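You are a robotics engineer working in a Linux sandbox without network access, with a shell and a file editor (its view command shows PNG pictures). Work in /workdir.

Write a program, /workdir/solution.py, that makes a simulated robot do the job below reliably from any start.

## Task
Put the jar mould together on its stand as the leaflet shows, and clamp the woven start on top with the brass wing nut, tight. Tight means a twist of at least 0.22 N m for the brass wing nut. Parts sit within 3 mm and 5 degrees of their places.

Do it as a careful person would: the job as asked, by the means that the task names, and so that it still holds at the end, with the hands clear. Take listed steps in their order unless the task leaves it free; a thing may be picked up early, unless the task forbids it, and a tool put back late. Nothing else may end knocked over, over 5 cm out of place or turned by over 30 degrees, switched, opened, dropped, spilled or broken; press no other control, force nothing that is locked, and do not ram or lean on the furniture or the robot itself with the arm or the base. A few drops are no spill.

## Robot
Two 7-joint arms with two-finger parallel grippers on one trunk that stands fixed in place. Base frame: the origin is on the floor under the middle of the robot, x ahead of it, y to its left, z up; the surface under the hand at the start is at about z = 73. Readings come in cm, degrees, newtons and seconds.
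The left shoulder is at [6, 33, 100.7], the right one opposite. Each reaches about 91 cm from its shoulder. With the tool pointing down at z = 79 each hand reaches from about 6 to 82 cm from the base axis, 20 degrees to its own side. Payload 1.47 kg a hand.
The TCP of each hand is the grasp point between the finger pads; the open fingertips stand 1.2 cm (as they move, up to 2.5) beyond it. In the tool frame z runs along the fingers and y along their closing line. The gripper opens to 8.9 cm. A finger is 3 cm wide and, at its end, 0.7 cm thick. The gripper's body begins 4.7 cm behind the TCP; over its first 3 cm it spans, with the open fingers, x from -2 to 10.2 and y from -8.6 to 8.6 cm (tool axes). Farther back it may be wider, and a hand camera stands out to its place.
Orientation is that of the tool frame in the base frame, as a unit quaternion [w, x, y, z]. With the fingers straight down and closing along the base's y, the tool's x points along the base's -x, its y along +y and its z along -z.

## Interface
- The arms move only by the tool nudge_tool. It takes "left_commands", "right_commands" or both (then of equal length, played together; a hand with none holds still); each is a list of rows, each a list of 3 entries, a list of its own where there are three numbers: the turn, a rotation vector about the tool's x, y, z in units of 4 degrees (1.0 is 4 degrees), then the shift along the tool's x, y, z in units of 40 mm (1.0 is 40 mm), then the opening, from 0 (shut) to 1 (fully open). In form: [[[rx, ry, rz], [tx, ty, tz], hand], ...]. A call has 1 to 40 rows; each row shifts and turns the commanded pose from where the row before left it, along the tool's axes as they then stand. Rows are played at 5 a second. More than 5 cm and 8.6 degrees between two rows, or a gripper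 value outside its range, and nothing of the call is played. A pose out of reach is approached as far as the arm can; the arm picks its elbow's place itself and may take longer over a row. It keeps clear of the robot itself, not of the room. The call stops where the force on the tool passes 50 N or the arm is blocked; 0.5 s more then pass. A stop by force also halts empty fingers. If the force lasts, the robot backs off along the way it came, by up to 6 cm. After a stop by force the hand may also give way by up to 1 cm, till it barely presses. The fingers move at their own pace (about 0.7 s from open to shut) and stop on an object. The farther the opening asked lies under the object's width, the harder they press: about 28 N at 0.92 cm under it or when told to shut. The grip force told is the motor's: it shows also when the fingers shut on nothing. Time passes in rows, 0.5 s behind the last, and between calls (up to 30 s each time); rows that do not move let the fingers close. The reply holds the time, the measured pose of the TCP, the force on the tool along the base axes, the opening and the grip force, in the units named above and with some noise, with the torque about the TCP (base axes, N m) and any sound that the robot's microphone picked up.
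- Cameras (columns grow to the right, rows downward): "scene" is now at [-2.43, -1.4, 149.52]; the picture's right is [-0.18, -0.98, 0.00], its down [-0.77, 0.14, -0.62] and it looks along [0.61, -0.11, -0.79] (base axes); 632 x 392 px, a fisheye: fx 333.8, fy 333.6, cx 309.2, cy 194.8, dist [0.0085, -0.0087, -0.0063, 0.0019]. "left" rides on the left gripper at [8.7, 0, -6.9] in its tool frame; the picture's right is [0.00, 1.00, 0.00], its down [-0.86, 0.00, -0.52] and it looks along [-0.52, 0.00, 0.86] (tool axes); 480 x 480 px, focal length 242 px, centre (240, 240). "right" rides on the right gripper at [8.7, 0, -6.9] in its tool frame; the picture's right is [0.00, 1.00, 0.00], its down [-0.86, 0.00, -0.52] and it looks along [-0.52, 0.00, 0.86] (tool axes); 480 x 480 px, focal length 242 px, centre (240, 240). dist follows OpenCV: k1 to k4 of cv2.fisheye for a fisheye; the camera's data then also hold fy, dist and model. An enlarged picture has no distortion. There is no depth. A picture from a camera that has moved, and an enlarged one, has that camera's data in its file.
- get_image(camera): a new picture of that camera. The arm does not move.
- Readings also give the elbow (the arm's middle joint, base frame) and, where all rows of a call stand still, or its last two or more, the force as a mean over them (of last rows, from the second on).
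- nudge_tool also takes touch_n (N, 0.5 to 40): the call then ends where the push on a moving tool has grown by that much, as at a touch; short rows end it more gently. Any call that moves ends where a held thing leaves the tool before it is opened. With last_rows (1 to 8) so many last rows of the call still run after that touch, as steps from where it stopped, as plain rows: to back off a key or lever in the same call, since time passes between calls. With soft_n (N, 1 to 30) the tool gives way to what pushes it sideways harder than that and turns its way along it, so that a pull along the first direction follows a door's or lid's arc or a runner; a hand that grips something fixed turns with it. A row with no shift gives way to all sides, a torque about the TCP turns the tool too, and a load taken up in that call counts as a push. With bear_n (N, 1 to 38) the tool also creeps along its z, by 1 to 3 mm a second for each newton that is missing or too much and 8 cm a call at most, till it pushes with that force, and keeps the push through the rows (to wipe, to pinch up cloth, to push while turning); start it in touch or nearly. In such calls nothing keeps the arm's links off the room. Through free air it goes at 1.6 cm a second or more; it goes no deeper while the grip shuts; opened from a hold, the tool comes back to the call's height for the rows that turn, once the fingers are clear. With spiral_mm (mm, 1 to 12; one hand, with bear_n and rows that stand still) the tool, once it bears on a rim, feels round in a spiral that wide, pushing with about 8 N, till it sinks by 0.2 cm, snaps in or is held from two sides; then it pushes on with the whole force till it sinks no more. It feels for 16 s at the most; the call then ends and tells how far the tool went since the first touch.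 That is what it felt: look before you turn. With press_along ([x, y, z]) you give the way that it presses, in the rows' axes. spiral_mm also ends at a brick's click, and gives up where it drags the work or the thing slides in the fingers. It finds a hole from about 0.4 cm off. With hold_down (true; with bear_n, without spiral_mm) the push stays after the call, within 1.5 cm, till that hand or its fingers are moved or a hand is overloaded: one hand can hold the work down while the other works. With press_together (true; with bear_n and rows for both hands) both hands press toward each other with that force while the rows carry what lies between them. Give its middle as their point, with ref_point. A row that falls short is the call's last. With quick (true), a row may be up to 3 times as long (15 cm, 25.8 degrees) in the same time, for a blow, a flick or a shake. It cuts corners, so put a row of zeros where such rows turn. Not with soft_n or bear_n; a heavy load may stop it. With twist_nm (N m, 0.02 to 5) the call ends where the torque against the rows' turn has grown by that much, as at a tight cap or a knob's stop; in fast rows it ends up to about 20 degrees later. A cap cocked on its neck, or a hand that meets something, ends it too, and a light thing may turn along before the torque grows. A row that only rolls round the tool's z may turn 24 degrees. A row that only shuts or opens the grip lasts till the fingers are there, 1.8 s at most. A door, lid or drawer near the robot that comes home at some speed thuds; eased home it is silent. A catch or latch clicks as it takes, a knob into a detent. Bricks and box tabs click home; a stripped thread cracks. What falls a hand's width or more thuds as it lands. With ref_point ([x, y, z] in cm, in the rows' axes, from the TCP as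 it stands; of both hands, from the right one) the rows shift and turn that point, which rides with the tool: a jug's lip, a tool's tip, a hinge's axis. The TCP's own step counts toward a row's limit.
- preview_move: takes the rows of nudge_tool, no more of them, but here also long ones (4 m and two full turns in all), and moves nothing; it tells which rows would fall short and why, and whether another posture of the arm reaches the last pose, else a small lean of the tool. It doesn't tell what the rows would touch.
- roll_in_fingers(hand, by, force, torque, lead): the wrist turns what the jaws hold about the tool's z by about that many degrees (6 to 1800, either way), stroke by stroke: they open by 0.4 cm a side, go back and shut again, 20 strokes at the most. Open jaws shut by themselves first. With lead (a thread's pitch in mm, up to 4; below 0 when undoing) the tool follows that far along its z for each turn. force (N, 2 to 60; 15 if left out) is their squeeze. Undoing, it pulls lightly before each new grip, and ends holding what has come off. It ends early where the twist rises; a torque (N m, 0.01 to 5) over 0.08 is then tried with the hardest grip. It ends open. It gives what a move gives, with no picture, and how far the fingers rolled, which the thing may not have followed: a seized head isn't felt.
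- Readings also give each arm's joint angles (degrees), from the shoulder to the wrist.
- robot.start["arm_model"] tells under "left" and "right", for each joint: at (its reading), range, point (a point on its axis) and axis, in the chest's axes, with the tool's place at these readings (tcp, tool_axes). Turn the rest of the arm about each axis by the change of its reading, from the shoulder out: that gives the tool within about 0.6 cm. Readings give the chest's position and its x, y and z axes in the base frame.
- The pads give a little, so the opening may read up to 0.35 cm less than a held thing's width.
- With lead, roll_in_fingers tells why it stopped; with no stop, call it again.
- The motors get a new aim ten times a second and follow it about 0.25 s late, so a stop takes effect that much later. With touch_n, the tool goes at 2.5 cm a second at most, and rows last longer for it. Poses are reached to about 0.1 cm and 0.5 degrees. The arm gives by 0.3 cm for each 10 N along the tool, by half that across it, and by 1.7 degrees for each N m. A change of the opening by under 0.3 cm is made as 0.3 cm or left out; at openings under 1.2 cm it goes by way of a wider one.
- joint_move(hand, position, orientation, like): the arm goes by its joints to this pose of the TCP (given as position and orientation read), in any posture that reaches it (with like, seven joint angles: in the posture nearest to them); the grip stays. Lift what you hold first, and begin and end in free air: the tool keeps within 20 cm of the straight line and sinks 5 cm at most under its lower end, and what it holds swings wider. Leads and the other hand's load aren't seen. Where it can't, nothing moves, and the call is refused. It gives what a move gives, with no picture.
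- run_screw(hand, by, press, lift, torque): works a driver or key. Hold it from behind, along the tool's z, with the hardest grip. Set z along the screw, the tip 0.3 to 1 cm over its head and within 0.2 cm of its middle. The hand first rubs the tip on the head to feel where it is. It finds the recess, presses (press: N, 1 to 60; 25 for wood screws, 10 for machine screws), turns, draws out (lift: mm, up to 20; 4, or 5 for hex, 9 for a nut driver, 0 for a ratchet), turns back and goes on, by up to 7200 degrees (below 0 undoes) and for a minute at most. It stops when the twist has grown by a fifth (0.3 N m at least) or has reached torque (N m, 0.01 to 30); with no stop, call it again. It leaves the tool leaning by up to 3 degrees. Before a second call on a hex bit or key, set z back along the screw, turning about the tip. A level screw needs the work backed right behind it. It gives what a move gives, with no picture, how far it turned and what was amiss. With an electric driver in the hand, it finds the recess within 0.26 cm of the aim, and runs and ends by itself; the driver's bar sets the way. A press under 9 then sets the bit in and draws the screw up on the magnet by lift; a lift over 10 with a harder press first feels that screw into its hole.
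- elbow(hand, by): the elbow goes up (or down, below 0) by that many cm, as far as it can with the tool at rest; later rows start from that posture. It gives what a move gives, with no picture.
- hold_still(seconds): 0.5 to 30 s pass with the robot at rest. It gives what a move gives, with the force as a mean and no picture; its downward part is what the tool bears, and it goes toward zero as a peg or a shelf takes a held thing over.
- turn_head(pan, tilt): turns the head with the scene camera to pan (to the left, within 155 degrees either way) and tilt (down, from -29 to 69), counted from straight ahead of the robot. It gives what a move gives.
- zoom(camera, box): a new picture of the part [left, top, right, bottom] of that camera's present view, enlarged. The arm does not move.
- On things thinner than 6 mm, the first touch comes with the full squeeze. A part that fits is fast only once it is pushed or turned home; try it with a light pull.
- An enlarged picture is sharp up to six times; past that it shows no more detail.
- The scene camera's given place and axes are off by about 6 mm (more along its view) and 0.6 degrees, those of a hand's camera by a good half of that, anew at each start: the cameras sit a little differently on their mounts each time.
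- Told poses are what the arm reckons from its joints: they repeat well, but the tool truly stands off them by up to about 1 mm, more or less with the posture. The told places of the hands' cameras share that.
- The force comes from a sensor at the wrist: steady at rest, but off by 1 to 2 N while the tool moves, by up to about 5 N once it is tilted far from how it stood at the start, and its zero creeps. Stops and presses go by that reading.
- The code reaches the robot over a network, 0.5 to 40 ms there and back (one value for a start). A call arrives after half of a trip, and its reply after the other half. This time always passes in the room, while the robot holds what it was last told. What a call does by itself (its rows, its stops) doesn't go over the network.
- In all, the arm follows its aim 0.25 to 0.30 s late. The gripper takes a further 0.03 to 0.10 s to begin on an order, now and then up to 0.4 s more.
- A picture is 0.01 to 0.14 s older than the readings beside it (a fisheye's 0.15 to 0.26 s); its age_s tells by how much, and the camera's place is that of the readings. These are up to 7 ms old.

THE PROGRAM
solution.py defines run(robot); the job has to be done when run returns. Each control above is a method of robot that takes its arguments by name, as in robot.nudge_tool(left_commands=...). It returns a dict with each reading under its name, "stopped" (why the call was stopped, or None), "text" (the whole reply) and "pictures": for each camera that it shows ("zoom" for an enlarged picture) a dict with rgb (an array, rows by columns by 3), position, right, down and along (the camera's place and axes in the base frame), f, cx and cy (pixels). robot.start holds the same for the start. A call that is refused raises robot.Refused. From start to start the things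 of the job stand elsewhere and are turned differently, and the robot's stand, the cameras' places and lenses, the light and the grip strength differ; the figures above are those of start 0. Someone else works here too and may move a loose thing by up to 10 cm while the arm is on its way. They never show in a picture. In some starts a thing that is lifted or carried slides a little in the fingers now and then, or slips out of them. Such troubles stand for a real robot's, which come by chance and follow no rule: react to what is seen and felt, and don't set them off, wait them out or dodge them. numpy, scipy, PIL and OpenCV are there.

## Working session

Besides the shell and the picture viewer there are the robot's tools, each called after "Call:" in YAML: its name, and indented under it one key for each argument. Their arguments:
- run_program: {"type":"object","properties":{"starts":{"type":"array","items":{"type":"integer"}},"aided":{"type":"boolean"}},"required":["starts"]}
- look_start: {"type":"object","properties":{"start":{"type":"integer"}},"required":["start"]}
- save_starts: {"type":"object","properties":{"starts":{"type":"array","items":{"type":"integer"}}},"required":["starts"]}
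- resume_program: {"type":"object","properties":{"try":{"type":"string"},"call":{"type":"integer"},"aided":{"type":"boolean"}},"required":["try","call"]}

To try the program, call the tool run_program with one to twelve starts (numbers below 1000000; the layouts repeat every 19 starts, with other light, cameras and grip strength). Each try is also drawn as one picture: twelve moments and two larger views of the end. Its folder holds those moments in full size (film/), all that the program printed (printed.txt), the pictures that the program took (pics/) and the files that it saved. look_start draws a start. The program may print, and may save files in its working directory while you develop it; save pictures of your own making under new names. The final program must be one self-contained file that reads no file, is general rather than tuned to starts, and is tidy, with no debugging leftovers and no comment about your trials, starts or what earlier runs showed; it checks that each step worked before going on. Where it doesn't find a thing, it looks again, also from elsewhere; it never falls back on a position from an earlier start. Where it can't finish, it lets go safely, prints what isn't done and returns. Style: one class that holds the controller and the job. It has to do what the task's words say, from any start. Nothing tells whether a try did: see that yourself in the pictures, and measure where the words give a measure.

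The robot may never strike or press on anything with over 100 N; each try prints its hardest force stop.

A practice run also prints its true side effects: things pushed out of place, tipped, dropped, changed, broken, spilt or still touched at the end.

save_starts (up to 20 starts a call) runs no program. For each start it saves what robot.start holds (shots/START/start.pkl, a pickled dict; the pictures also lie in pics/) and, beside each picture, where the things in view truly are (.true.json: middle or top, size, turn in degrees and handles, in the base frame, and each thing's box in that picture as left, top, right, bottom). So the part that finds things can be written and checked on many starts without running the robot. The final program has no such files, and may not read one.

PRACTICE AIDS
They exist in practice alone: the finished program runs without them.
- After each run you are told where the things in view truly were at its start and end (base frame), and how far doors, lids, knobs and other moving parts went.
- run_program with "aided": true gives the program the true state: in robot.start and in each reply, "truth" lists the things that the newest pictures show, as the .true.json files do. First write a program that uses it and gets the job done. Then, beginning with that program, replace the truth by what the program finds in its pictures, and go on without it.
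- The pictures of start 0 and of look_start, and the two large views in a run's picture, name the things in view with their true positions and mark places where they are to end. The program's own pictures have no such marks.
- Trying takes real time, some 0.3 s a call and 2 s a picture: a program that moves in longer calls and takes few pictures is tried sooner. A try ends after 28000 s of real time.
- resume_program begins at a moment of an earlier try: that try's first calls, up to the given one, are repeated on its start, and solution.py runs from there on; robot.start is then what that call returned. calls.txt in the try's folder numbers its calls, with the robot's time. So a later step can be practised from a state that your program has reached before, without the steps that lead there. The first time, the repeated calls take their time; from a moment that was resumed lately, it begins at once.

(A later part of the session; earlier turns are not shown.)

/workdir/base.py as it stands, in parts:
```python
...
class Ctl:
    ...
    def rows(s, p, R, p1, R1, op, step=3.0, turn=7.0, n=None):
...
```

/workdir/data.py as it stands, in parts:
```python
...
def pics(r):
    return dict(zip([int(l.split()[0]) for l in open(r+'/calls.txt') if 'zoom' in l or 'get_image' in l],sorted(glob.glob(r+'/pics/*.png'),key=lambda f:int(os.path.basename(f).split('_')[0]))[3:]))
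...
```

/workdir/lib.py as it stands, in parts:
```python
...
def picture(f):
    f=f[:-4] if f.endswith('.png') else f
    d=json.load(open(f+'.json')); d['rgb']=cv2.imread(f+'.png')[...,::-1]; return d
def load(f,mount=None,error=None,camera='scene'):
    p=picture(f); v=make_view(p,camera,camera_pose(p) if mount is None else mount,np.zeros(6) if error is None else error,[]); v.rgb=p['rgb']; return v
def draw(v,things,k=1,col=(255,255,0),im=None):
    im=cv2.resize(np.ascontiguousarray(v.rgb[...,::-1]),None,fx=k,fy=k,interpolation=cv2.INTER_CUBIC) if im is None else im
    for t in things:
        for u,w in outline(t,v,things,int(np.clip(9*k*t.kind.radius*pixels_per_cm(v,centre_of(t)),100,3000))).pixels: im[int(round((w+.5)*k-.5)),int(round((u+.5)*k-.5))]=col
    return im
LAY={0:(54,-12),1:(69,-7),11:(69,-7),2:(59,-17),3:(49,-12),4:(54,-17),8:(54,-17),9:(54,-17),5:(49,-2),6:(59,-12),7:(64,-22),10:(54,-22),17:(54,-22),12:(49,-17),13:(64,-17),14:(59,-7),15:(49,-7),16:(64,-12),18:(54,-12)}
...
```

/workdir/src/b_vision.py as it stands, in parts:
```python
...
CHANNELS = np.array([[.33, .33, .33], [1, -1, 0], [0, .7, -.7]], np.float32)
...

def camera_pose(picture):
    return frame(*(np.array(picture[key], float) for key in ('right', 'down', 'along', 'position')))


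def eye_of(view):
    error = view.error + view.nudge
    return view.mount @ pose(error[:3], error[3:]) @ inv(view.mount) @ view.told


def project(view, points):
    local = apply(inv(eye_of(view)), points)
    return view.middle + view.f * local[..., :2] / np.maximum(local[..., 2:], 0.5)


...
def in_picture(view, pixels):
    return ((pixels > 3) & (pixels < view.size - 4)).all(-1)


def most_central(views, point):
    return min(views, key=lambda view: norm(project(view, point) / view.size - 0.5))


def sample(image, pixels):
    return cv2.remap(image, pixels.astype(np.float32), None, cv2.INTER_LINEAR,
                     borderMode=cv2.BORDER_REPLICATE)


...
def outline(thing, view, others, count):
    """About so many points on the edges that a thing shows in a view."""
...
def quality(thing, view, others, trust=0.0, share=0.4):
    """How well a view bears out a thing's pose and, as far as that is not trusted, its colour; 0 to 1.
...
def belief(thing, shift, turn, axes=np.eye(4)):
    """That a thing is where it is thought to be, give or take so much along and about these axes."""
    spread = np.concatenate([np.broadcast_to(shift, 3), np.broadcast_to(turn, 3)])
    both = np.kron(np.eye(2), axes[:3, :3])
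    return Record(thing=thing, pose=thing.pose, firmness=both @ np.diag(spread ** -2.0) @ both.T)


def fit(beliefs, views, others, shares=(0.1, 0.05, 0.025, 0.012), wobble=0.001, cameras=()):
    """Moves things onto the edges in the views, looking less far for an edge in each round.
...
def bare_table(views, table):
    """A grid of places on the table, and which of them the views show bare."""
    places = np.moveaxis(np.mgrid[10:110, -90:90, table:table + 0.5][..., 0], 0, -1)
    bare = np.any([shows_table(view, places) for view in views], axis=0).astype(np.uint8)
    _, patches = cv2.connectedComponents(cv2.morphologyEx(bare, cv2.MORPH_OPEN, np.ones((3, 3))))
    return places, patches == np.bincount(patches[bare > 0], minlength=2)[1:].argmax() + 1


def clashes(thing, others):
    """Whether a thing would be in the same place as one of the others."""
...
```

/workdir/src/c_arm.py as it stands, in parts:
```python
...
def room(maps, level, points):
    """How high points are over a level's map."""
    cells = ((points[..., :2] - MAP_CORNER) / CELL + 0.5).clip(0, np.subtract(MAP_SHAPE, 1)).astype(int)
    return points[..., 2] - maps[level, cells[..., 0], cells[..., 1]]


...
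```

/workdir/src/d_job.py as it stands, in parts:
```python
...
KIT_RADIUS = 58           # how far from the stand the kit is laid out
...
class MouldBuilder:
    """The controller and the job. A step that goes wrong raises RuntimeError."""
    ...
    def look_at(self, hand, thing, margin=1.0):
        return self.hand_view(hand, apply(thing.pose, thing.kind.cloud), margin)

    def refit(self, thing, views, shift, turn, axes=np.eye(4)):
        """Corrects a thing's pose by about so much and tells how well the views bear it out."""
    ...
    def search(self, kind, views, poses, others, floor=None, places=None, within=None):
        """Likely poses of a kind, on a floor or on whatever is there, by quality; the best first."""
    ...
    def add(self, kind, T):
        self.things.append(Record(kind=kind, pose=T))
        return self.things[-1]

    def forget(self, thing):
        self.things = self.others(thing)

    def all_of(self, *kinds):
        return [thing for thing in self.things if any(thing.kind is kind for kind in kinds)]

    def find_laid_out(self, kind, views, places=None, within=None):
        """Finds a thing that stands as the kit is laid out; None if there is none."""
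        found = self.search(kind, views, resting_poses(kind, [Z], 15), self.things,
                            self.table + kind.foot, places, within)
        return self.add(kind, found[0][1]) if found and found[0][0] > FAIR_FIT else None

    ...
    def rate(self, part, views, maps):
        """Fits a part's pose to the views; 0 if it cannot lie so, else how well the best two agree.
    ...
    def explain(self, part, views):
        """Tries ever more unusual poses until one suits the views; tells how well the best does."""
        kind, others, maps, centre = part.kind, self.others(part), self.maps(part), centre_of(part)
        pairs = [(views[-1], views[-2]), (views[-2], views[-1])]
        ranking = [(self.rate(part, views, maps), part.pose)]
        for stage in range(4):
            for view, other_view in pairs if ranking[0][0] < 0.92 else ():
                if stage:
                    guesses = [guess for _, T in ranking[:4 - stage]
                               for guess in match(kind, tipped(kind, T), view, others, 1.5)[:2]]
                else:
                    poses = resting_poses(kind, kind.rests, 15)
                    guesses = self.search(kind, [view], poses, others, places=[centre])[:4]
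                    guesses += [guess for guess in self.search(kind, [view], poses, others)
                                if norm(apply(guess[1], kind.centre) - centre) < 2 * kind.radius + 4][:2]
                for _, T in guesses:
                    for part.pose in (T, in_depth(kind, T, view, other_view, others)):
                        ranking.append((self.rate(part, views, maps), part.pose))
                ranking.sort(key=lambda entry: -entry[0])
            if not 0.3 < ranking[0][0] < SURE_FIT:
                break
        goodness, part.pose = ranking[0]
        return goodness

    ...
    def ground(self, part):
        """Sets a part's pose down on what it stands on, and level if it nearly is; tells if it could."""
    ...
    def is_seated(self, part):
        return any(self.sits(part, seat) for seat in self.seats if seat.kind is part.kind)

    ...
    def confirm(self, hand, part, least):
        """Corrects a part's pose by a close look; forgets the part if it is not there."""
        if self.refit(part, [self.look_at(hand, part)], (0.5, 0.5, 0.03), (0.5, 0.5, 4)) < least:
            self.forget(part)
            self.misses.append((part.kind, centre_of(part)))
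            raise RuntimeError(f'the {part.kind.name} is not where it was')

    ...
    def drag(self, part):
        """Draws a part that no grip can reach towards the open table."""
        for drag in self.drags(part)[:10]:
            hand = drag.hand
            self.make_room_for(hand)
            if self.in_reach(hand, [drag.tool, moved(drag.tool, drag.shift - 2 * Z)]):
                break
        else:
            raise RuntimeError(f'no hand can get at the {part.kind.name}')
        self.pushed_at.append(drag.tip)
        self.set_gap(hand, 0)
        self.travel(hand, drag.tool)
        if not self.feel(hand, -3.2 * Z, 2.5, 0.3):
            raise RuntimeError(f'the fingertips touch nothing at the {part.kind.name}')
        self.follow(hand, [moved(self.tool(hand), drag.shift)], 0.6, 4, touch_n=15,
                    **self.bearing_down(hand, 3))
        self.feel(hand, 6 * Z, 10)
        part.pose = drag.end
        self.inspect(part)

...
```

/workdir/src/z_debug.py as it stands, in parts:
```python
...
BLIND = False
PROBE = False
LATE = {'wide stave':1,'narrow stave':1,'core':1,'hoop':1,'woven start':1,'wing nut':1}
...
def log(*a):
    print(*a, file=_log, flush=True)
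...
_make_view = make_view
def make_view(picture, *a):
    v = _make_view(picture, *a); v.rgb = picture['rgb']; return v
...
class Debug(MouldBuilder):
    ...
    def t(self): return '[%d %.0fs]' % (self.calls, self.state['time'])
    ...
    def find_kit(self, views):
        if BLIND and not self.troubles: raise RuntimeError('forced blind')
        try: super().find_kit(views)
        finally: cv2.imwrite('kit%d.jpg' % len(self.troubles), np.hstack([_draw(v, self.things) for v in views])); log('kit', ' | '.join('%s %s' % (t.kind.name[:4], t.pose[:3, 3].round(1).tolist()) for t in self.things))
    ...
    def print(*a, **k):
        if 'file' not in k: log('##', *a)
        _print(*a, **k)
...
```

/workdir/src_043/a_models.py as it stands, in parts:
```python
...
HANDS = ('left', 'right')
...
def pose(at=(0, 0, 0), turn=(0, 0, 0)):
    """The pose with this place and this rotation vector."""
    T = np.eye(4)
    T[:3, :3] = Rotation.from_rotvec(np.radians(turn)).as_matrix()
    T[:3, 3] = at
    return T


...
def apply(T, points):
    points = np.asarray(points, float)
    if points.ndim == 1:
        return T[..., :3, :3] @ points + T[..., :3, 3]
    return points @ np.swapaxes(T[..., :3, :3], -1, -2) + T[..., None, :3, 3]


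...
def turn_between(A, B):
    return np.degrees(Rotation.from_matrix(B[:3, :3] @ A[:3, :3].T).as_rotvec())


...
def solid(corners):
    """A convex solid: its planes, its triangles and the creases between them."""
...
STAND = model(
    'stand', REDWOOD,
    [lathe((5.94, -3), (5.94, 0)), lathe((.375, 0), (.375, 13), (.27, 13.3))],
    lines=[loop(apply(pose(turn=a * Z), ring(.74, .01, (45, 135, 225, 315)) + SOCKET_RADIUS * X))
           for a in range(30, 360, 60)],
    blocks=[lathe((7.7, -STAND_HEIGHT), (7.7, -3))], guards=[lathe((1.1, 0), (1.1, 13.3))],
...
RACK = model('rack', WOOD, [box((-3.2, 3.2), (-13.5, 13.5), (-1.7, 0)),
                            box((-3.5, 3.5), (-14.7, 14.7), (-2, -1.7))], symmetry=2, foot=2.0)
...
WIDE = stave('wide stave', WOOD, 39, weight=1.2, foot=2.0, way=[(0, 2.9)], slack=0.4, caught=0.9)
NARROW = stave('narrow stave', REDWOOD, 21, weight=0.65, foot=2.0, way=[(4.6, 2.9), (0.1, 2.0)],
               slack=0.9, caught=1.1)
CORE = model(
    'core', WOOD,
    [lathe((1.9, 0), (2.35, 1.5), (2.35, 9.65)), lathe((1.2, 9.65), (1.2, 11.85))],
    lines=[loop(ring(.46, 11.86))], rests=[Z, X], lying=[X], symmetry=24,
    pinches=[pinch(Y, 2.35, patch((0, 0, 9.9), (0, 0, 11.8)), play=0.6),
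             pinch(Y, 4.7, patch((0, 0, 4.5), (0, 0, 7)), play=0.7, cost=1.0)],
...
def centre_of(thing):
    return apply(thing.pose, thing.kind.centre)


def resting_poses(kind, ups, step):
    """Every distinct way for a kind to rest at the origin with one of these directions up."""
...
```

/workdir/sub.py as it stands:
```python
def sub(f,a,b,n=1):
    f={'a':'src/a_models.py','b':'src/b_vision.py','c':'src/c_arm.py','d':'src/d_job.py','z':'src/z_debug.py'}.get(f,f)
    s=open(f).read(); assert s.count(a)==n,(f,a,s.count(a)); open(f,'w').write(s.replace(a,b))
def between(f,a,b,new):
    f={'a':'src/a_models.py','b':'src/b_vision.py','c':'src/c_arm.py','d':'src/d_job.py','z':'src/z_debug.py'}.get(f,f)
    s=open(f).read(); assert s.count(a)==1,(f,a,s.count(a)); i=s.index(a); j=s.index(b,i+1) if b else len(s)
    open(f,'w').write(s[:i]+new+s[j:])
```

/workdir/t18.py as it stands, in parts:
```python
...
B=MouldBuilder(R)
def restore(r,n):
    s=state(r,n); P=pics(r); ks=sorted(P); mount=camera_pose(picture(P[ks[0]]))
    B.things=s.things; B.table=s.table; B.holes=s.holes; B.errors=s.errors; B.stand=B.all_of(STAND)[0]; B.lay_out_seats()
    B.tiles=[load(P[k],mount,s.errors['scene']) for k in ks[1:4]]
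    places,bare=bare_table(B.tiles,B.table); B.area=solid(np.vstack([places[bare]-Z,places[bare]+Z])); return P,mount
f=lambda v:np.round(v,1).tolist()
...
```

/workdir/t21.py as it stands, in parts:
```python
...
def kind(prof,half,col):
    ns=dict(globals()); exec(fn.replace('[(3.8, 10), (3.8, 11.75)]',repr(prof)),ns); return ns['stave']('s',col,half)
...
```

View /workdir/v/m.png

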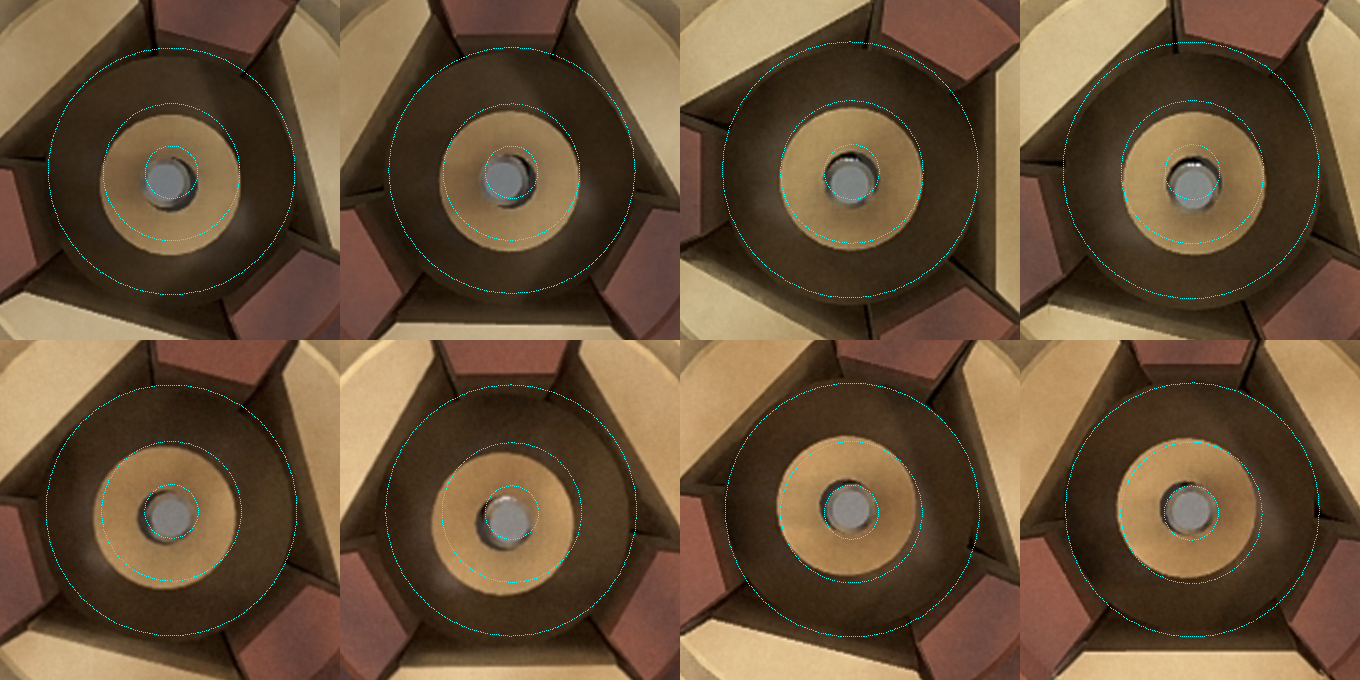

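```bash
cd /workdir && export OMP_NUM_THREADS=1 OPENBLAS_NUM_THREADS=1 && cat > /tmp/ed.py <<'E'
import sys; sys.path.insert(0,'/workdir')
from sub import *
between('d','    def rate(self, part, views, maps):','    def explain(','''    def rate(self, part, views, maps):
        """Fits a part's pose to the views; 0 if it cannot lie so, else how well the best two agree.

        Sunk between the staves the core is mostly hidden and in shade, and it has slid home.
        """
        fit([belief(part, 1, 10)], views, self.things, (0.15, 0.1, 0.05, 0.025, 0.012))
        fitted = Record(kind=part.kind, pose=part.pose)
        others, cloud = self.others(part), apply(part.pose, part.kind.cloud)
        if part.kind is CORE and norm(cloud - apply(self.stand.pose, CORE.cloud), axis=1).min() < 0:
            pass
''')
E
sed -n '/    def rate/,/    def explain/p' src/d_job.py | head -3
```

```text
    def rate(self, part, views, maps):
        """Fits a part's pose to the views; 0 if it cannot lie so, else how well the best two agree.
```

```bash
cd /workdir && export OMP_NUM_THREADS=1 OPENBLAS_NUM_THREADS=1 && cat > /tmp/ed.py <<'E'
import sys; sys.path.insert(0,'/workdir')
from sub import *
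between('d','    def rate(self, part, views, maps):','    def explain(','''    def rate(self, part, views, maps):
        """Fits a part's pose to the views; 0 if it cannot lie so, else how well the best two agree.

        Sunk between the staves, the core is mostly hidden and in shade; there it has slid home.
        """
        fit([belief(part, 1, 10)], views, self.things, (0.15, 0.1, 0.05, 0.025, 0.012))
        cloud = apply(part.pose, part.kind.cloud)
        sunk = part.kind is CORE and norm(centre_of(part) - apply(self.stand.pose, CORE.centre)) < 1.5
        allowance = {'trust': 1, 'share': 0.1} if sunk else {}
        goodness = np.mean(sorted(quality(part, view, self.things, **allowance) for view in views)[-2:])
        if sunk:
            part.pose = self.stand.pose
        elif (cloud[:, 2].min() < self.table - 1 or clashes(part, self.others(part))
              or room(maps, 0, cloud).min() > 2):
            return 0.0
        return goodness

''')
E
python3 /tmp/ed.py && cat > t27.py <<'E'
from t18 import *
import re
def test(r,n,label):
    ss=sorted(int(re.findall(r'(\d+)\.pkl',f)[0]) for f in glob.glob(r+'/state*.pkl')); s=max(k for k in ss if k<n)
    P,mount=restore(r,s); ks=[k for k in sorted(P) if s<k<=n][-2:]
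    seat=[x for x in B.seats if x.kind is CORE][0]; B.things=[t for t in B.things if t.kind is not CORE]
    V=[]
    for k in ks:
        qs=[]
        for hand in HANDS:
            v=load(P[k],None,B.errors[hand],hand); qs.append((quality(B.stand,v,B.things),hand,v))
        _,hand,v=max(qs,key=lambda e:e[0]); V.append(v)
    part=B.add(CORE,seat.pose); t=time.time(); q=B.explain(part,V)
    g=B.ground(part)
    print(label,r[5:],n,'%.2f'%q,B.is_seated(part),g,f(part.pose[:3,3]-seat.pose[:3,3]),round(time.time()-t))
for s,n in ((108,424),(103,385),(103,457),(92,381),(102,394),(107,352),(99,335)): test('runs/047_start%d'%s,n,'present')
test('runs/045_start90',398,'present')
for s,n in ((108,318),(103,302),(92,322),(102,323),(107,299),(99,293)): test('runs/047_start%d'%s,n,'absent')
E
python3 t27.py
```

```text
present 047_start108 424 0.60 False False [0.1, 0.4, 2.9] 13
present 047_start103 385 0.88 True False [0.0, 0.0, 0.0] 7
present 047_start103 457 0.94 True False [0.0, 0.0, 0.0] 6
present 047_start92 381 0.80 True False [0.0, 0.0, 0.0] 6
present 047_start102 394 0.88 True True [-0.0, 0.0, 0.0] 5
present 047_start107 352 0.91 True False [0.0, 0.0, 0.0] 1
present 047_start99 335 0.92 True False [0.0, 0.0, 0.0] 0
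present 045_start90 398 0.61 False False [0.3, 0.8, 2.9] 14
absent 047_start108 318 0.56 True False [0.0, 0.0, 0.0] 9
absent 047_start103 302 0.56 True False [0.0, 0.0, 0.0] 9
absent 047_start92 322 0.55 False False [-5.8, 1.4, 1.4] 8
absent 047_start102 323 0.68 True True [-0.0, 0.0, 0.0] 11
absent 047_start107 299 0.97 False True [-9.7, 9.9, -3.4] 4
absent 047_start99 293 0.97 False True [-13.2, -4.2, -3.4] 3
```

```bash
cd /workdir && export OMP_NUM_THREADS=1 OPENBLAS_NUM_THREADS=1 && cat > /tmp/ed.py <<'E'
import sys; sys.path.insert(0,'/workdir')
from sub import *
between('d','    def rate(self, part, views, maps):','    def explain(','''    def rate(self, part, views, maps):
        """Fits a part's pose to the views; 0 if it cannot lie so, else how well the best two agree."""
        fit([belief(part, 1, 10)], views, self.things, (0.15, 0.1, 0.05, 0.025, 0.012))
        cloud = apply(part.pose, part.kind.cloud)
        if (cloud[:, 2].min() < self.table - 1 or clashes(part, self.others(part))
                or room(maps, 0, cloud).min() > 2):
            return 0.0
        return np.mean(sorted(quality(part, view, self.things) for view in views)[-2:])

    def rate_seated_core(self, views, others):
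        """How well the views agree with the core in its seat, where it is mostly hidden and in shade."""
        core = Record(kind=CORE, pose=self.stand.pose)
        fit([belief(core, 0.1, 1)], views, others, (0.05, 0.025, 0.012))
        return 0.1 + np.mean(sorted(quality(core, view, others, 1, 0.1) for view in views)[-2:])

''')
sub('d','''        ranking = [(self.rate(part, views, maps), part.pose)]
''','''        ranking = [(self.rate(part, views, maps), part.pose)]
        if kind is CORE and norm(centre - centre_of(self.stand)) < 6:
            ranking.append((self.rate_seated_core(views, others), self.stand.pose))
            ranking.sort(key=lambda entry: -entry[0])
''')
sub('d','''        if self.refit(part, [self.look_at(hand, part)], (0.5, 0.5, 0.03), (0.5, 0.5, 4)) < least:
            self.forget(part)
            self.misses.append((part.kind, centre_of(part)))
''','''        if self.refit(part, [self.look_at(hand, part)], (0.5, 0.5, 0.03), (0.5, 0.5, 4)) < least:
            self.distrust(part)
''')
sub('d','''        else:
            raise RuntimeError(f'no hand can get at the {part.kind.name}')
''','''        else:
            self.distrust(part)
            raise RuntimeError(f'no hand can get at the {part.kind.name}')
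''')
sub('d','''    def all_of(self, *kinds):''','''    def distrust(self, part):
        """Forgets a part, and asks for better evidence before it is believed to be there again."""
        self.forget(part)
        self.misses.append((part.kind, centre_of(part)))

    def all_of(self, *kinds):''')
E
python3 /tmp/ed.py && python3 t27.py
```

```text
present 047_start108 424 0.75 True False [0.0, 0.0, 0.0] 10
present 047_start103 385 1.03 True False [0.0, 0.0, 0.0] 0
present 047_start103 457 1.03 True False [0.0, 0.0, 0.0] 0
present 047_start92 381 1.06 True False [0.0, 0.0, 0.0] 0
present 047_start102 394 1.01 True True [-0.0, 0.0, 0.0] 0
present 047_start107 352 1.02 True False [0.0, 0.0, 0.0] 0
present 047_start99 335 1.03 True False [0.0, 0.0, 0.0] 0
present 045_start90 398 0.77 True True [-0.0, -0.0, 0.0] 11
absent 047_start108 318 0.46 False False [-0.2, -0.1, 0.5] 11
absent 047_start103 302 0.47 False False [-0.0, -1.1, 4.8] 14
absent 047_start92 322 0.59 True False [0.0, 0.0, 0.0] 8
absent 047_start102 323 0.60 True True [-0.0, 0.0, 0.0] 11
absent 047_start107 299 0.97 False True [-9.7, 9.9, -3.4] 5
absent 047_start99 293 0.97 False True [-13.2, -4.2, -3.4] 5
```

```bash
cd /workdir && export OMP_NUM_THREADS=1 OPENBLAS_NUM_THREADS=1 && cat > /tmp/ed.py <<'E'
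import sys; sys.path.insert(0,'/workdir')
from sub import *
between('d','    def rate_seated_core(','    def explain(','''    def rate_seated_core(self, core, views):
        """How well the views agree with the core in its seat, where it is mostly hidden and in shade."""
        core.pose = self.stand.pose
        self.refit(core, views, 0.12, 1)
        return np.mean(sorted(quality(core, view, self.things, 1, 0.1) for view in views)[-2:]) + 0.05

''')
sub('d','self.rate_seated_core(views, others)','self.rate_seated_core(part, views)')
E
python3 /tmp/ed.py && python3 t27.py
```

```text
present 047_start108 424 0.70 True False [0.0, 0.0, 0.0] 11
present 047_start103 385 0.99 True False [0.0, 0.0, 0.0] 1
present 047_start103 457 0.98 True False [0.0, 0.0, 0.0] 1
present 047_start92 381 0.96 True False [0.0, 0.0, 0.0] 1
present 047_start102 394 0.96 True True [-0.0, 0.0, 0.0] 1
present 047_start107 352 0.98 True False [0.0, 0.0, 0.0] 0
present 047_start99 335 0.98 True False [0.0, 0.0, 0.0] 0
present 045_start90 398 0.72 True True [-0.0, -0.0, 0.0] 11
absent 047_start108 318 0.49 False False [2.1, -0.1, 2.2] 10
absent 047_start103 302 0.46 False False [-3.3, -0.9, 2.1] 11
absent 047_start92 322 0.50 True False [0.0, 0.0, 0.0] 8
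absent 047_start102 323 0.58 False False [-0.1, -0.2, 1.3] 10
absent 047_start107 299 0.97 False True [-9.7, 9.9, -3.4] 4
absent 047_start99 293 0.97 False True [-13.2, -4.2, -3.4] 4
```

```bash
cd /workdir && export OMP_NUM_THREADS=1 OPENBLAS_NUM_THREADS=1 && sed -i 's/self.refit(core, views, 0.12, 1)/self.refit(core, views, (0.15, 0.15, 0.3), 1)/' src/d_job.py && python3 t27.py; grep calibrated runs/047_start108/log.txt
```

```text
present 047_start108 424 0.71 True False [0.0, 0.0, 0.0] 10
present 047_start103 385 0.99 True False [0.0, 0.0, 0.0] 0
present 047_start103 457 0.98 True False [0.0, 0.0, 0.0] 0
present 047_start92 381 0.95 True False [0.0, 0.0, 0.0] 0
present 047_start102 394 0.96 True True [-0.0, 0.0, 0.0] 0
present 047_start107 352 0.98 True False [0.0, 0.0, 0.0] 0
present 047_start99 335 0.98 True False [0.0, 0.0, 0.0] 0
present 045_start90 398 0.73 True True [-0.0, -0.0, 0.0] 11
absent 047_start108 318 0.51 True False [0.0, 0.0, 0.0] 10
absent 047_start103 302 0.48 True False [0.0, 0.0, 0.0] 10
absent 047_start92 322 0.50 True False [0.0, 0.0, 0.0] 9
absent 047_start102 323 0.58 False False [-0.0, -0.2, 1.4] 10
absent 047_start107 299 0.97 False True [-9.7, 9.9, -3.4] 5
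absent 047_start99 293 0.97 False True [-13.2, -4.2, -3.4] 6
calibrated [64 124s] {'scene': [-0.16, 0.24, 1.41, 0.53, 0.07, 0.39], 'left': [0.09, 0.28, -0.58, 0.22, 0.19, -0.19], 'right': [0.29, 0.15, 0.01, 0.22, 0.24, -0.31]} table 73.02
```

```bash
cd /workdir && export OMP_NUM_THREADS=1 OPENBLAS_NUM_THREADS=1 && cat >> t27.py <<'E'
E
cat > t28.py <<'E'
from t18 import *
r='runs/047_start108'; P,mount=restore(r,418); ks=[k for k in sorted(P) if 418<k<=424]; print(ks); os.system(f'sed -n 416,426p {r}/calls.txt | cut -c1-150')
B.things=[t for t in B.things if t.kind is not CORE]
V=[load(P[k],None,B.errors['left'],'left') for k in ks]
for v in V: print([round(quality(t,v,B.things),2) for t in B.all_of(STAND,WIDE,NARROW)], eye_of(v)[:3,2:].T.round(2))
part=B.add(CORE,B.stand.pose)
print(B.rate_seated_core(part,V),part.pose[:3,3]-B.stand.pose[:3,3],[quality(part,v,B.things,1,0.1) for v in V])
ims=[draw(v,B.all_of(STAND,WIDE,NARROW,CORE),2) for v in V]; cv2.imwrite('v/m.png',np.hstack([cv2.resize(i,(700,700),interpolation=cv2.INTER_AREA) for i in ims]))
E
python3 t28.py
```

```text
416 918.1 s preview_move
417 921.6 s nudge_tool
418 921.6 s zoom
419 923.1 s preview_move
420 925.5 s nudge_tool
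421 925.5 s zoom
422 925.6 s preview_move
423 926.9 s nudge_tool
424 926.9 s zoom
425 944.8 s nudge_tool
426 946.0 s joint_move
[421, 424]
[np.float64(0.19), np.float64(0.5), np.float64(0.64), np.float64(0.21), np.float64(0.32), np.float64(0.32), np.float64(0.25)] [[-2.0000e-02 -0.0000e+00 -1.0000e+00]
 [ 6.4220e+01 -1.7000e+01  1.1339e+02]]
[np.float64(0.85), np.float64(0.37), np.float64(0.51), np.float64(0.34), np.float64(0.24), np.float64(0.19), np.float64(0.42)] [[-2.0000e-02  1.0000e-02 -1.0000e+00]
 [ 6.4310e+01 -1.7160e+01  1.1346e+02]]
0.923913043478261 [-0.04170682  0.11870307  0.6995403 ] [np.float64(0.8304347826086956), np.float64(0.9173913043478261)]
```

```bash
cd /workdir && export OMP_NUM_THREADS=1 OPENBLAS_NUM_THREADS=1 && cat > t29.py <<'E'
from t18 import *
def tiles(r):
    P=pics(r); ks=sorted(P); mount=camera_pose(picture(P[ks[0]])); return [load(P[k],mount,np.zeros(6)) for k in ks[1:4]]
r='runs/047_start108'; V=tiles(r)
B.things=[]; B.table=73.
places,bare=bare_table(V,73.); B.area=solid(np.vstack([places[bare]-Z,places[bare]+Z]))
stand=B.find_laid_out(STAND,V); near=places[bare&(norm(places-centre_of(stand),axis=-1)<KIT_RADIUS)]; B.area=solid(np.vstack([near-Z,near+Z]))
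st=[B.find_laid_out(NARROW,V) for _ in range(3)]; print([f(s.pose[:3,3]) for s in st])
c=np.mean([centre_of(s) for s in st],0)
for w in (2,4):
  found=B.search(RACK,V,resting_poses(RACK,[Z],15),B.things,75.,[c],w)
  for q,T in found[:4]:
    t=Record(kind=RACK,pose=T); v=most_central(V,c); e=outline(t,v,B.things,240)
    print(w,round(q,2),f(T[:3,3]),f(turn_between(np.eye(4),T)),'trust1 %.2f'%quality(t,v,B.things,1),'share %.2f'%e.share)
v=most_central(V,c); cv2.imwrite('v/m.png',draw(v,st+[Record(kind=RACK,pose=found[0][1])],2))
E
python3 t29.py
```

```text
[[68.7, -34.4, 74.9], [68.5, -53.3, 75.3], [68.9, -44.1, 74.6]]
2 0.32 [68.7, -43.7, 75.2] [-1.1, -1.0, -0.3] trust1 0.95 share 0.90
2 0.15 [71.5, -43.6, 74.9] [-0.6, -5.2, 12.2] trust1 0.48 share 0.76
2 0.09 [71.3, -45.2, 74.8] [-0.6, -5.6, 168.0] trust1 0.35 share 0.83
2 0.09 [71.9, -43.0, 74.9] [1.0, 0.6, 28.5] trust1 0.37 share 0.81
4 0.31 [68.7, -43.7, 75.2] [-1.1, -1.0, -0.3] trust1 0.94 share 0.90
4 0.14 [71.5, -43.6, 74.9] [-0.5, -5.6, 12.4] trust1 0.47 share 0.76
4 0.11 [73.9, -48.6, 75.1] [-1.2, 0.1, 27.7] trust1 0.39 share 0.63
4 0.09 [71.3, -45.2, 74.8] [-0.6, -5.6, 168.0] trust1 0.35 share 0.83
```

View /workdir/v/m.png

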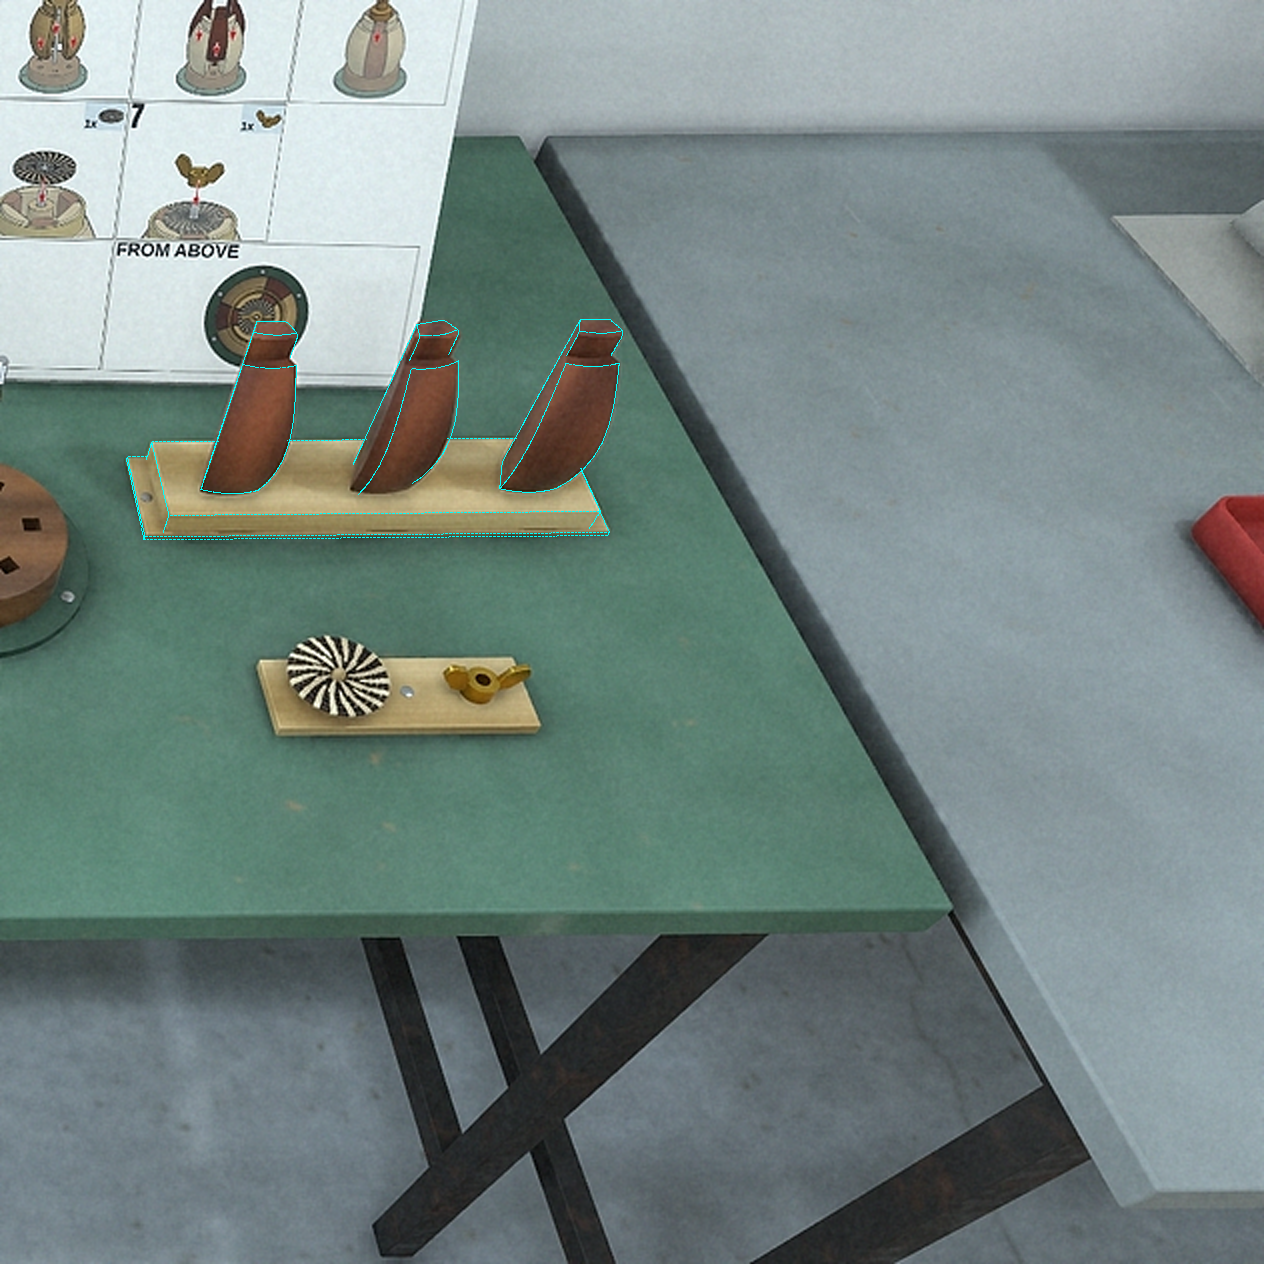

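```bash
cd /workdir && export OMP_NUM_THREADS=1 OPENBLAS_NUM_THREADS=1 && cat > t30.py <<'E'
from data import *
def tints(p):
    logs=np.log(cv2.GaussianBlur(p['rgb'].astype(np.float32),(0,0),1.5)+6); return logs[...,:2]-logs[...,1:]
def old(t):
    g=(t[...,0]<-0.08)&(t[...,1]>-0.05); return np.median(t[g],axis=0) if g.mean()>0.01 else np.array([-0.25,0.12])
def new(t):
    g=t[...,1]-t[...,0]; ok=(t[...,0]<-0.08)&(t[...,1]>-0.05)
    if ok.mean()<0.01: return np.array([-0.25,0.12])
    top=np.percentile(g[ok],90)
    return np.median(t[ok&(g>0.6*top)],axis=0)
seen=set(); rows=[]
for r in sorted(glob.glob('runs/0[234]*_start*'))[::-1]:
    n=int(r.split('start')[1])
    if n in seen or not os.path.exists(r+'/calls.txt'): continue
    P=pics(r); ks=sorted(P)
    if len(ks)<8: continue
    seen.add(n); S=np.array([*LAY[n%19],73.])
    pts=S+np.array([(x,y,0) for x in range(-24,-8,2) for y in range(-14,30,2)])
    truth=[]
    T=[]
    for k in ks[1:4]:
        p=picture(P[k]); t=tints(p); v=load(P[k]); px=project(v,pts); px=px[in_picture(v,px)]; truth+=list(sample(t,px[None])[0]) if len(px) else []
        T.append(t)
    truth=np.median(truth,axis=0)
    rows.append((n,truth,[old(t)-truth for t in T],[new(t)-truth for t in T]))
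print(len(rows))
A=np.array([r[1] for r in rows]); print('table tint range',A.min(0),A.max(0))
for name,i in (('old',2),('new',3)):
    D=np.array([r[i] for r in rows]); m=abs(D).max((1,2)); print(name,np.percentile(m,[50,90,100]).round(3),[(rows[j][0],D[j].round(2).tolist()) for j in m.argsort()[-4:]])
E
python3 t30.py
```

```text
72
table tint range [-0.3222301   0.10103242] [-0.14643496  0.22590527]
old [0.035 0.048 0.211] [(17, [[-0.0, 0.019999999552965164], [-0.0, 0.0], [0.019999999552965164, -0.05000000074505806]]), (86, [[0.0, 0.009999999776482582], [0.0, -0.0], [0.029999999329447746, -0.05000000074505806]]), (102, [[0.0, 0.019999999552965164], [0.009999999776482582, 0.0], [0.03999999910593033, -0.05000000074505806]]), (108, [[0.20999999344348907, -0.14000000059604645], [0.009999999776482582, 0.0], [0.03999999910593033, -0.029999999329447746]])]
new [0.033 0.044 0.05 ] [(17, [[-0.0, 0.019999999552965164], [-0.0, 0.0], [0.019999999552965164, -0.05000000074505806]]), (59, [[-0.019999999552965164, -0.009999999776482582], [-0.0, -0.0], [0.05000000074505806, -0.009999999776482582]]), (102, [[0.0, 0.019999999552965164], [0.009999999776482582, 0.0], [0.029999999329447746, -0.05000000074505806]]), (86, [[0.0, 0.019999999552965164], [0.0, -0.0], [0.029999999329447746, -0.05000000074505806]])]
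```

```bash
cd /workdir && export OMP_NUM_THREADS=1 OPENBLAS_NUM_THREADS=1 && cat > t31.py <<'E'
from data import *
def tints(p):
    logs=np.log(cv2.GaussianBlur(p['rgb'].astype(np.float32),(0,0),1.5)+6); return (logs[...,:2]-logs[...,1:])[::3,::3]
def est(t,pc):
    g=t[...,1]-t[...,0]; ok=(t[...,0]<-0.08)&(t[...,1]>-0.05)
    if ok.mean()<0.01: return np.array([np.nan,np.nan])
    if pc: ok&=g>0.6*np.percentile(g[ok],pc)
    return np.median(t[ok],axis=0)
seen=set(); D=[]; names=[]
for r in sorted(glob.glob('runs/04*_start*'))[::-1]:
    n=int(r.split('start')[1])
    if n in seen or not os.path.exists(r+'/calls.txt'): continue
    seen.add(n); P=pics(r); ks=sorted(P)[4:70]; by={}
    for k in ks:
        p=picture(P[k]); cam=(p['rgb'].shape,) 
        if p['rgb'].shape[0]!=p['rgb'].shape[1] or p['position'][2]>140: continue
        t=tints(p); hand='?' ; by.setdefault(hand,[]).append((P[k],[est(t,pc) for pc in (0,90,97)]))
    for hand,L in by.items():
        E=np.array([e for _,e in L]); 
        D+=list(E-np.nanmedian(E[:,1],axis=0)); names+=[f for f,_ in L]
D=np.array(D); m=abs(D).max(2); print(len(D),'no table',np.isnan(m[:,0]).mean())
for i in range(3): print(np.nanpercentile(m[:,i],[50,90,99,100]).round(3))
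d=abs(D[:,0]-D[:,1]).max(1); d=np.nan_to_num(d)
for j in d.argsort()[-8:]: print(names[j],D[j].round(2).tolist())
d=abs(D[:,2]-D[:,1]).max(1); d=np.nan_to_num(d)
for j in d.argsort()[-5:]: print(names[j],D[j].round(2).tolist())
E
python3 t31.py
```

```text
1514 no table 0.0059445178335535
[0.019 0.038 0.061 0.074]
[0.019 0.038 0.061 0.069]
[0.019 0.037 0.061 0.448]
runs/043_start70/pics/243_zoom.png [[0.02, -0.04], [0.01, -0.03], [0.01, -0.02]]
runs/047_start108/pics/201_zoom.png [[0.07, -0.05], [0.06, -0.05], [0.01, 0.26]]
runs/043_start71/pics/285_zoom.png [[0.02, -0.03], [0.0, -0.01], [0.0, -0.01]]
runs/046_start91/pics/051_zoom.png [[0.03, -0.05], [0.01, -0.04], [0.01, -0.03]]
runs/043_start78/pics/272_zoom.png [[0.02, -0.01], [0.0, 0.0], [-0.01, 0.01]]
runs/046_start95/pics/053_zoom.png [[0.03, -0.04], [0.02, -0.02], [0.02, -0.01]]
runs/043_start73/pics/266_zoom.png [[0.03, -0.03], [0.01, -0.0], [0.01, 0.0]]
runs/045_start88/pics/245_zoom.png [[0.06, -0.05], [-0.01, -0.0], [-0.01, 0.0]]
runs/043_start76/pics/054_zoom.png [[0.02, -0.02], [0.02, -0.01], [0.01, -0.0]]
runs/043_start74/pics/239_zoom.png [[0.01, -0.03], [0.01, -0.03], [0.0, -0.01]]
runs/043_start80/pics/259_zoom.png [[-0.05, -0.01], [-0.05, -0.01], [-0.07, 0.0]]
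runs/047_start108/pics/201_zoom.png [[0.07, -0.05], [0.06, -0.05], [0.01, 0.26]]
runs/043_start74/pics/233_zoom.png [[0.02, -0.03], [0.01, -0.03], [0.12, 0.45]]
```

```bash
cd /workdir && export OMP_NUM_THREADS=1 OPENBLAS_NUM_THREADS=1 && cat > /tmp/ed.py <<'E'
import sys; sys.path.insert(0,'/workdir')
from sub import *
between('b','def make_view(','def camera_pose(','''def table_tint(tint):
    """The colour of the green table in a picture, where grey things may look a little green too."""
    green = tint[(tint[..., 0] < -0.08) & (tint[..., 1] > -0.05)]
    if len(green) < 0.01 * tint[..., 0].size:
        return np.array([-0.25, 0.12])
    strength = green[:, 1] - green[:, 0]
    return np.median(green[strength > 0.6 * np.percentile(strength, 90)], axis=0)


def make_view(picture, camera, mount, error, fingers):
    """A picture made ready for matching. error is the camera's correction in its mount's axes."""
    rgb = picture['rgb'].astype(np.float32)
    logs = np.log(cv2.GaussianBlur(rgb, (0, 0), 1.5) + 6)
    tint = logs[..., :2] - logs[..., 1:]
    return Record(image=cv2.GaussianBlur(np.sqrt(rgb) @ CHANNELS.T, (0, 0), 0.8),
                  tint=tint - table_tint(tint), told=camera_pose(picture), f=picture['f'],
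                  size=np.array(rgb.shape[1::-1]), middle=np.array([picture['cx'], picture['cy']]),
                  camera=camera, mount=mount, error=error, nudge=np.zeros(6), fingers=fingers, likeness={})


''')
import re
s=open('/workdir/src/z_debug.py').read(); s=re.sub(r"LATE = \{.*\}","LATE = {}",s,1).replace('PROBE = False','PROBE = True'); open('/workdir/src/z_debug.py','w').write(s)
E
python3 /tmp/ed.py && python3 t29.py && sed -n 3,6p src/z_debug.py
cat > t32.py <<'E'
from t18 import *
import multiprocessing as mp
def job(r):
    P=pics(r); ks=sorted(P); mount=camera_pose(picture(P[ks[0]])); V=[load(P[k],mount,np.zeros(6)) for k in ks[1:4]]
    B.things=[]; B.table=73.; B.stand=None; Q=[]
    B.scene_view=lambda *a: load(P[ks[4]],mount,np.zeros(6))
    s0=MouldBuilder.search
    def search(kind,*a,**k):
        fnd=s0(B,kind,*a,**k); Q.append((kind.name[:4],round(float(fnd[0][0]),2) if fnd else 0)); return fnd
    B.search=search
    try: B.find_kit(V); err=''
    except RuntimeError as e: err=str(e)
    return r[5:],err,[q for q in Q if q[1]<0.7]
if __name__=='__main__':
    seen={}
    for r in sorted(glob.glob('runs/0[234]*_start*')):
        if os.path.exists(r+'/calls.txt') and len(pics(r))>8: seen[int(r.split('start')[1])]=r
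    with mp.Pool(2) as p:
        for out in p.imap(job,list(seen.values())):
            if out[1] or out[2]: print(*out,flush=True)
    print(len(seen))
E
timeout 560 python3 t32.py
```

```text
[[68.7, -34.4, 74.9], [68.5, -53.3, 75.3], [68.4, -43.7, 75.3]]
2 0.93 [68.7, -43.7, 75.2] [-1.1, -1.0, -0.3] trust1 0.93 share 0.90
2 0.47 [69.2, -43.9, 74.9] [-0.5, 1.3, 14.1] trust1 0.47 share 0.86
2 0.43 [68.7, -43.7, 75.1] [5.6, 2.0, 169.0] trust1 0.43 share 0.92
2 0.29 [70.5, -44.6, 75.0] [-0.9, 2.7, 27.6] trust1 0.29 share 0.76
4 0.93 [68.7, -43.7, 75.2] [-1.2, -1.0, -0.3] trust1 0.93 share 0.90
4 0.47 [69.2, -43.9, 74.9] [-0.5, 1.3, 14.1] trust1 0.47 share 0.86
4 0.44 [68.7, -43.7, 75.1] [5.4, 2.0, 169.0] trust1 0.44 share 0.92
4 0.34 [74.3, -47.9, 75.2] [-2.0, 0.6, 29.4] trust1 0.34 share 0.66
FORCE = {}
BLIND = False
PROBE = True
LATE = {}
021_start0 the stand is not in view [('stan', 0.04)]
045_start86  [('leaf', 0.69)]
047_start108  [('leaf', 0.6)]
72/tmp/ed.py:25: DeprecationWarning: 'count' is passed as positional argument
  s=open('/workdir/src/z_debug.py').read(); s=re.sub(r"LATE = \{.*\}","LATE = {}",s,1).replace('PROBE = False','PROBE = True'); open('/workdir/src/z_debug.py','w').write(s)
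```

```bash
cd /workdir && sed -i 's/^PROBE = True/PROBE = False/' src/z_debug.py && ./build.sh && cat src/[a-y]_*.py | awk 'length>110'
```

```text
2128 solution.py
```

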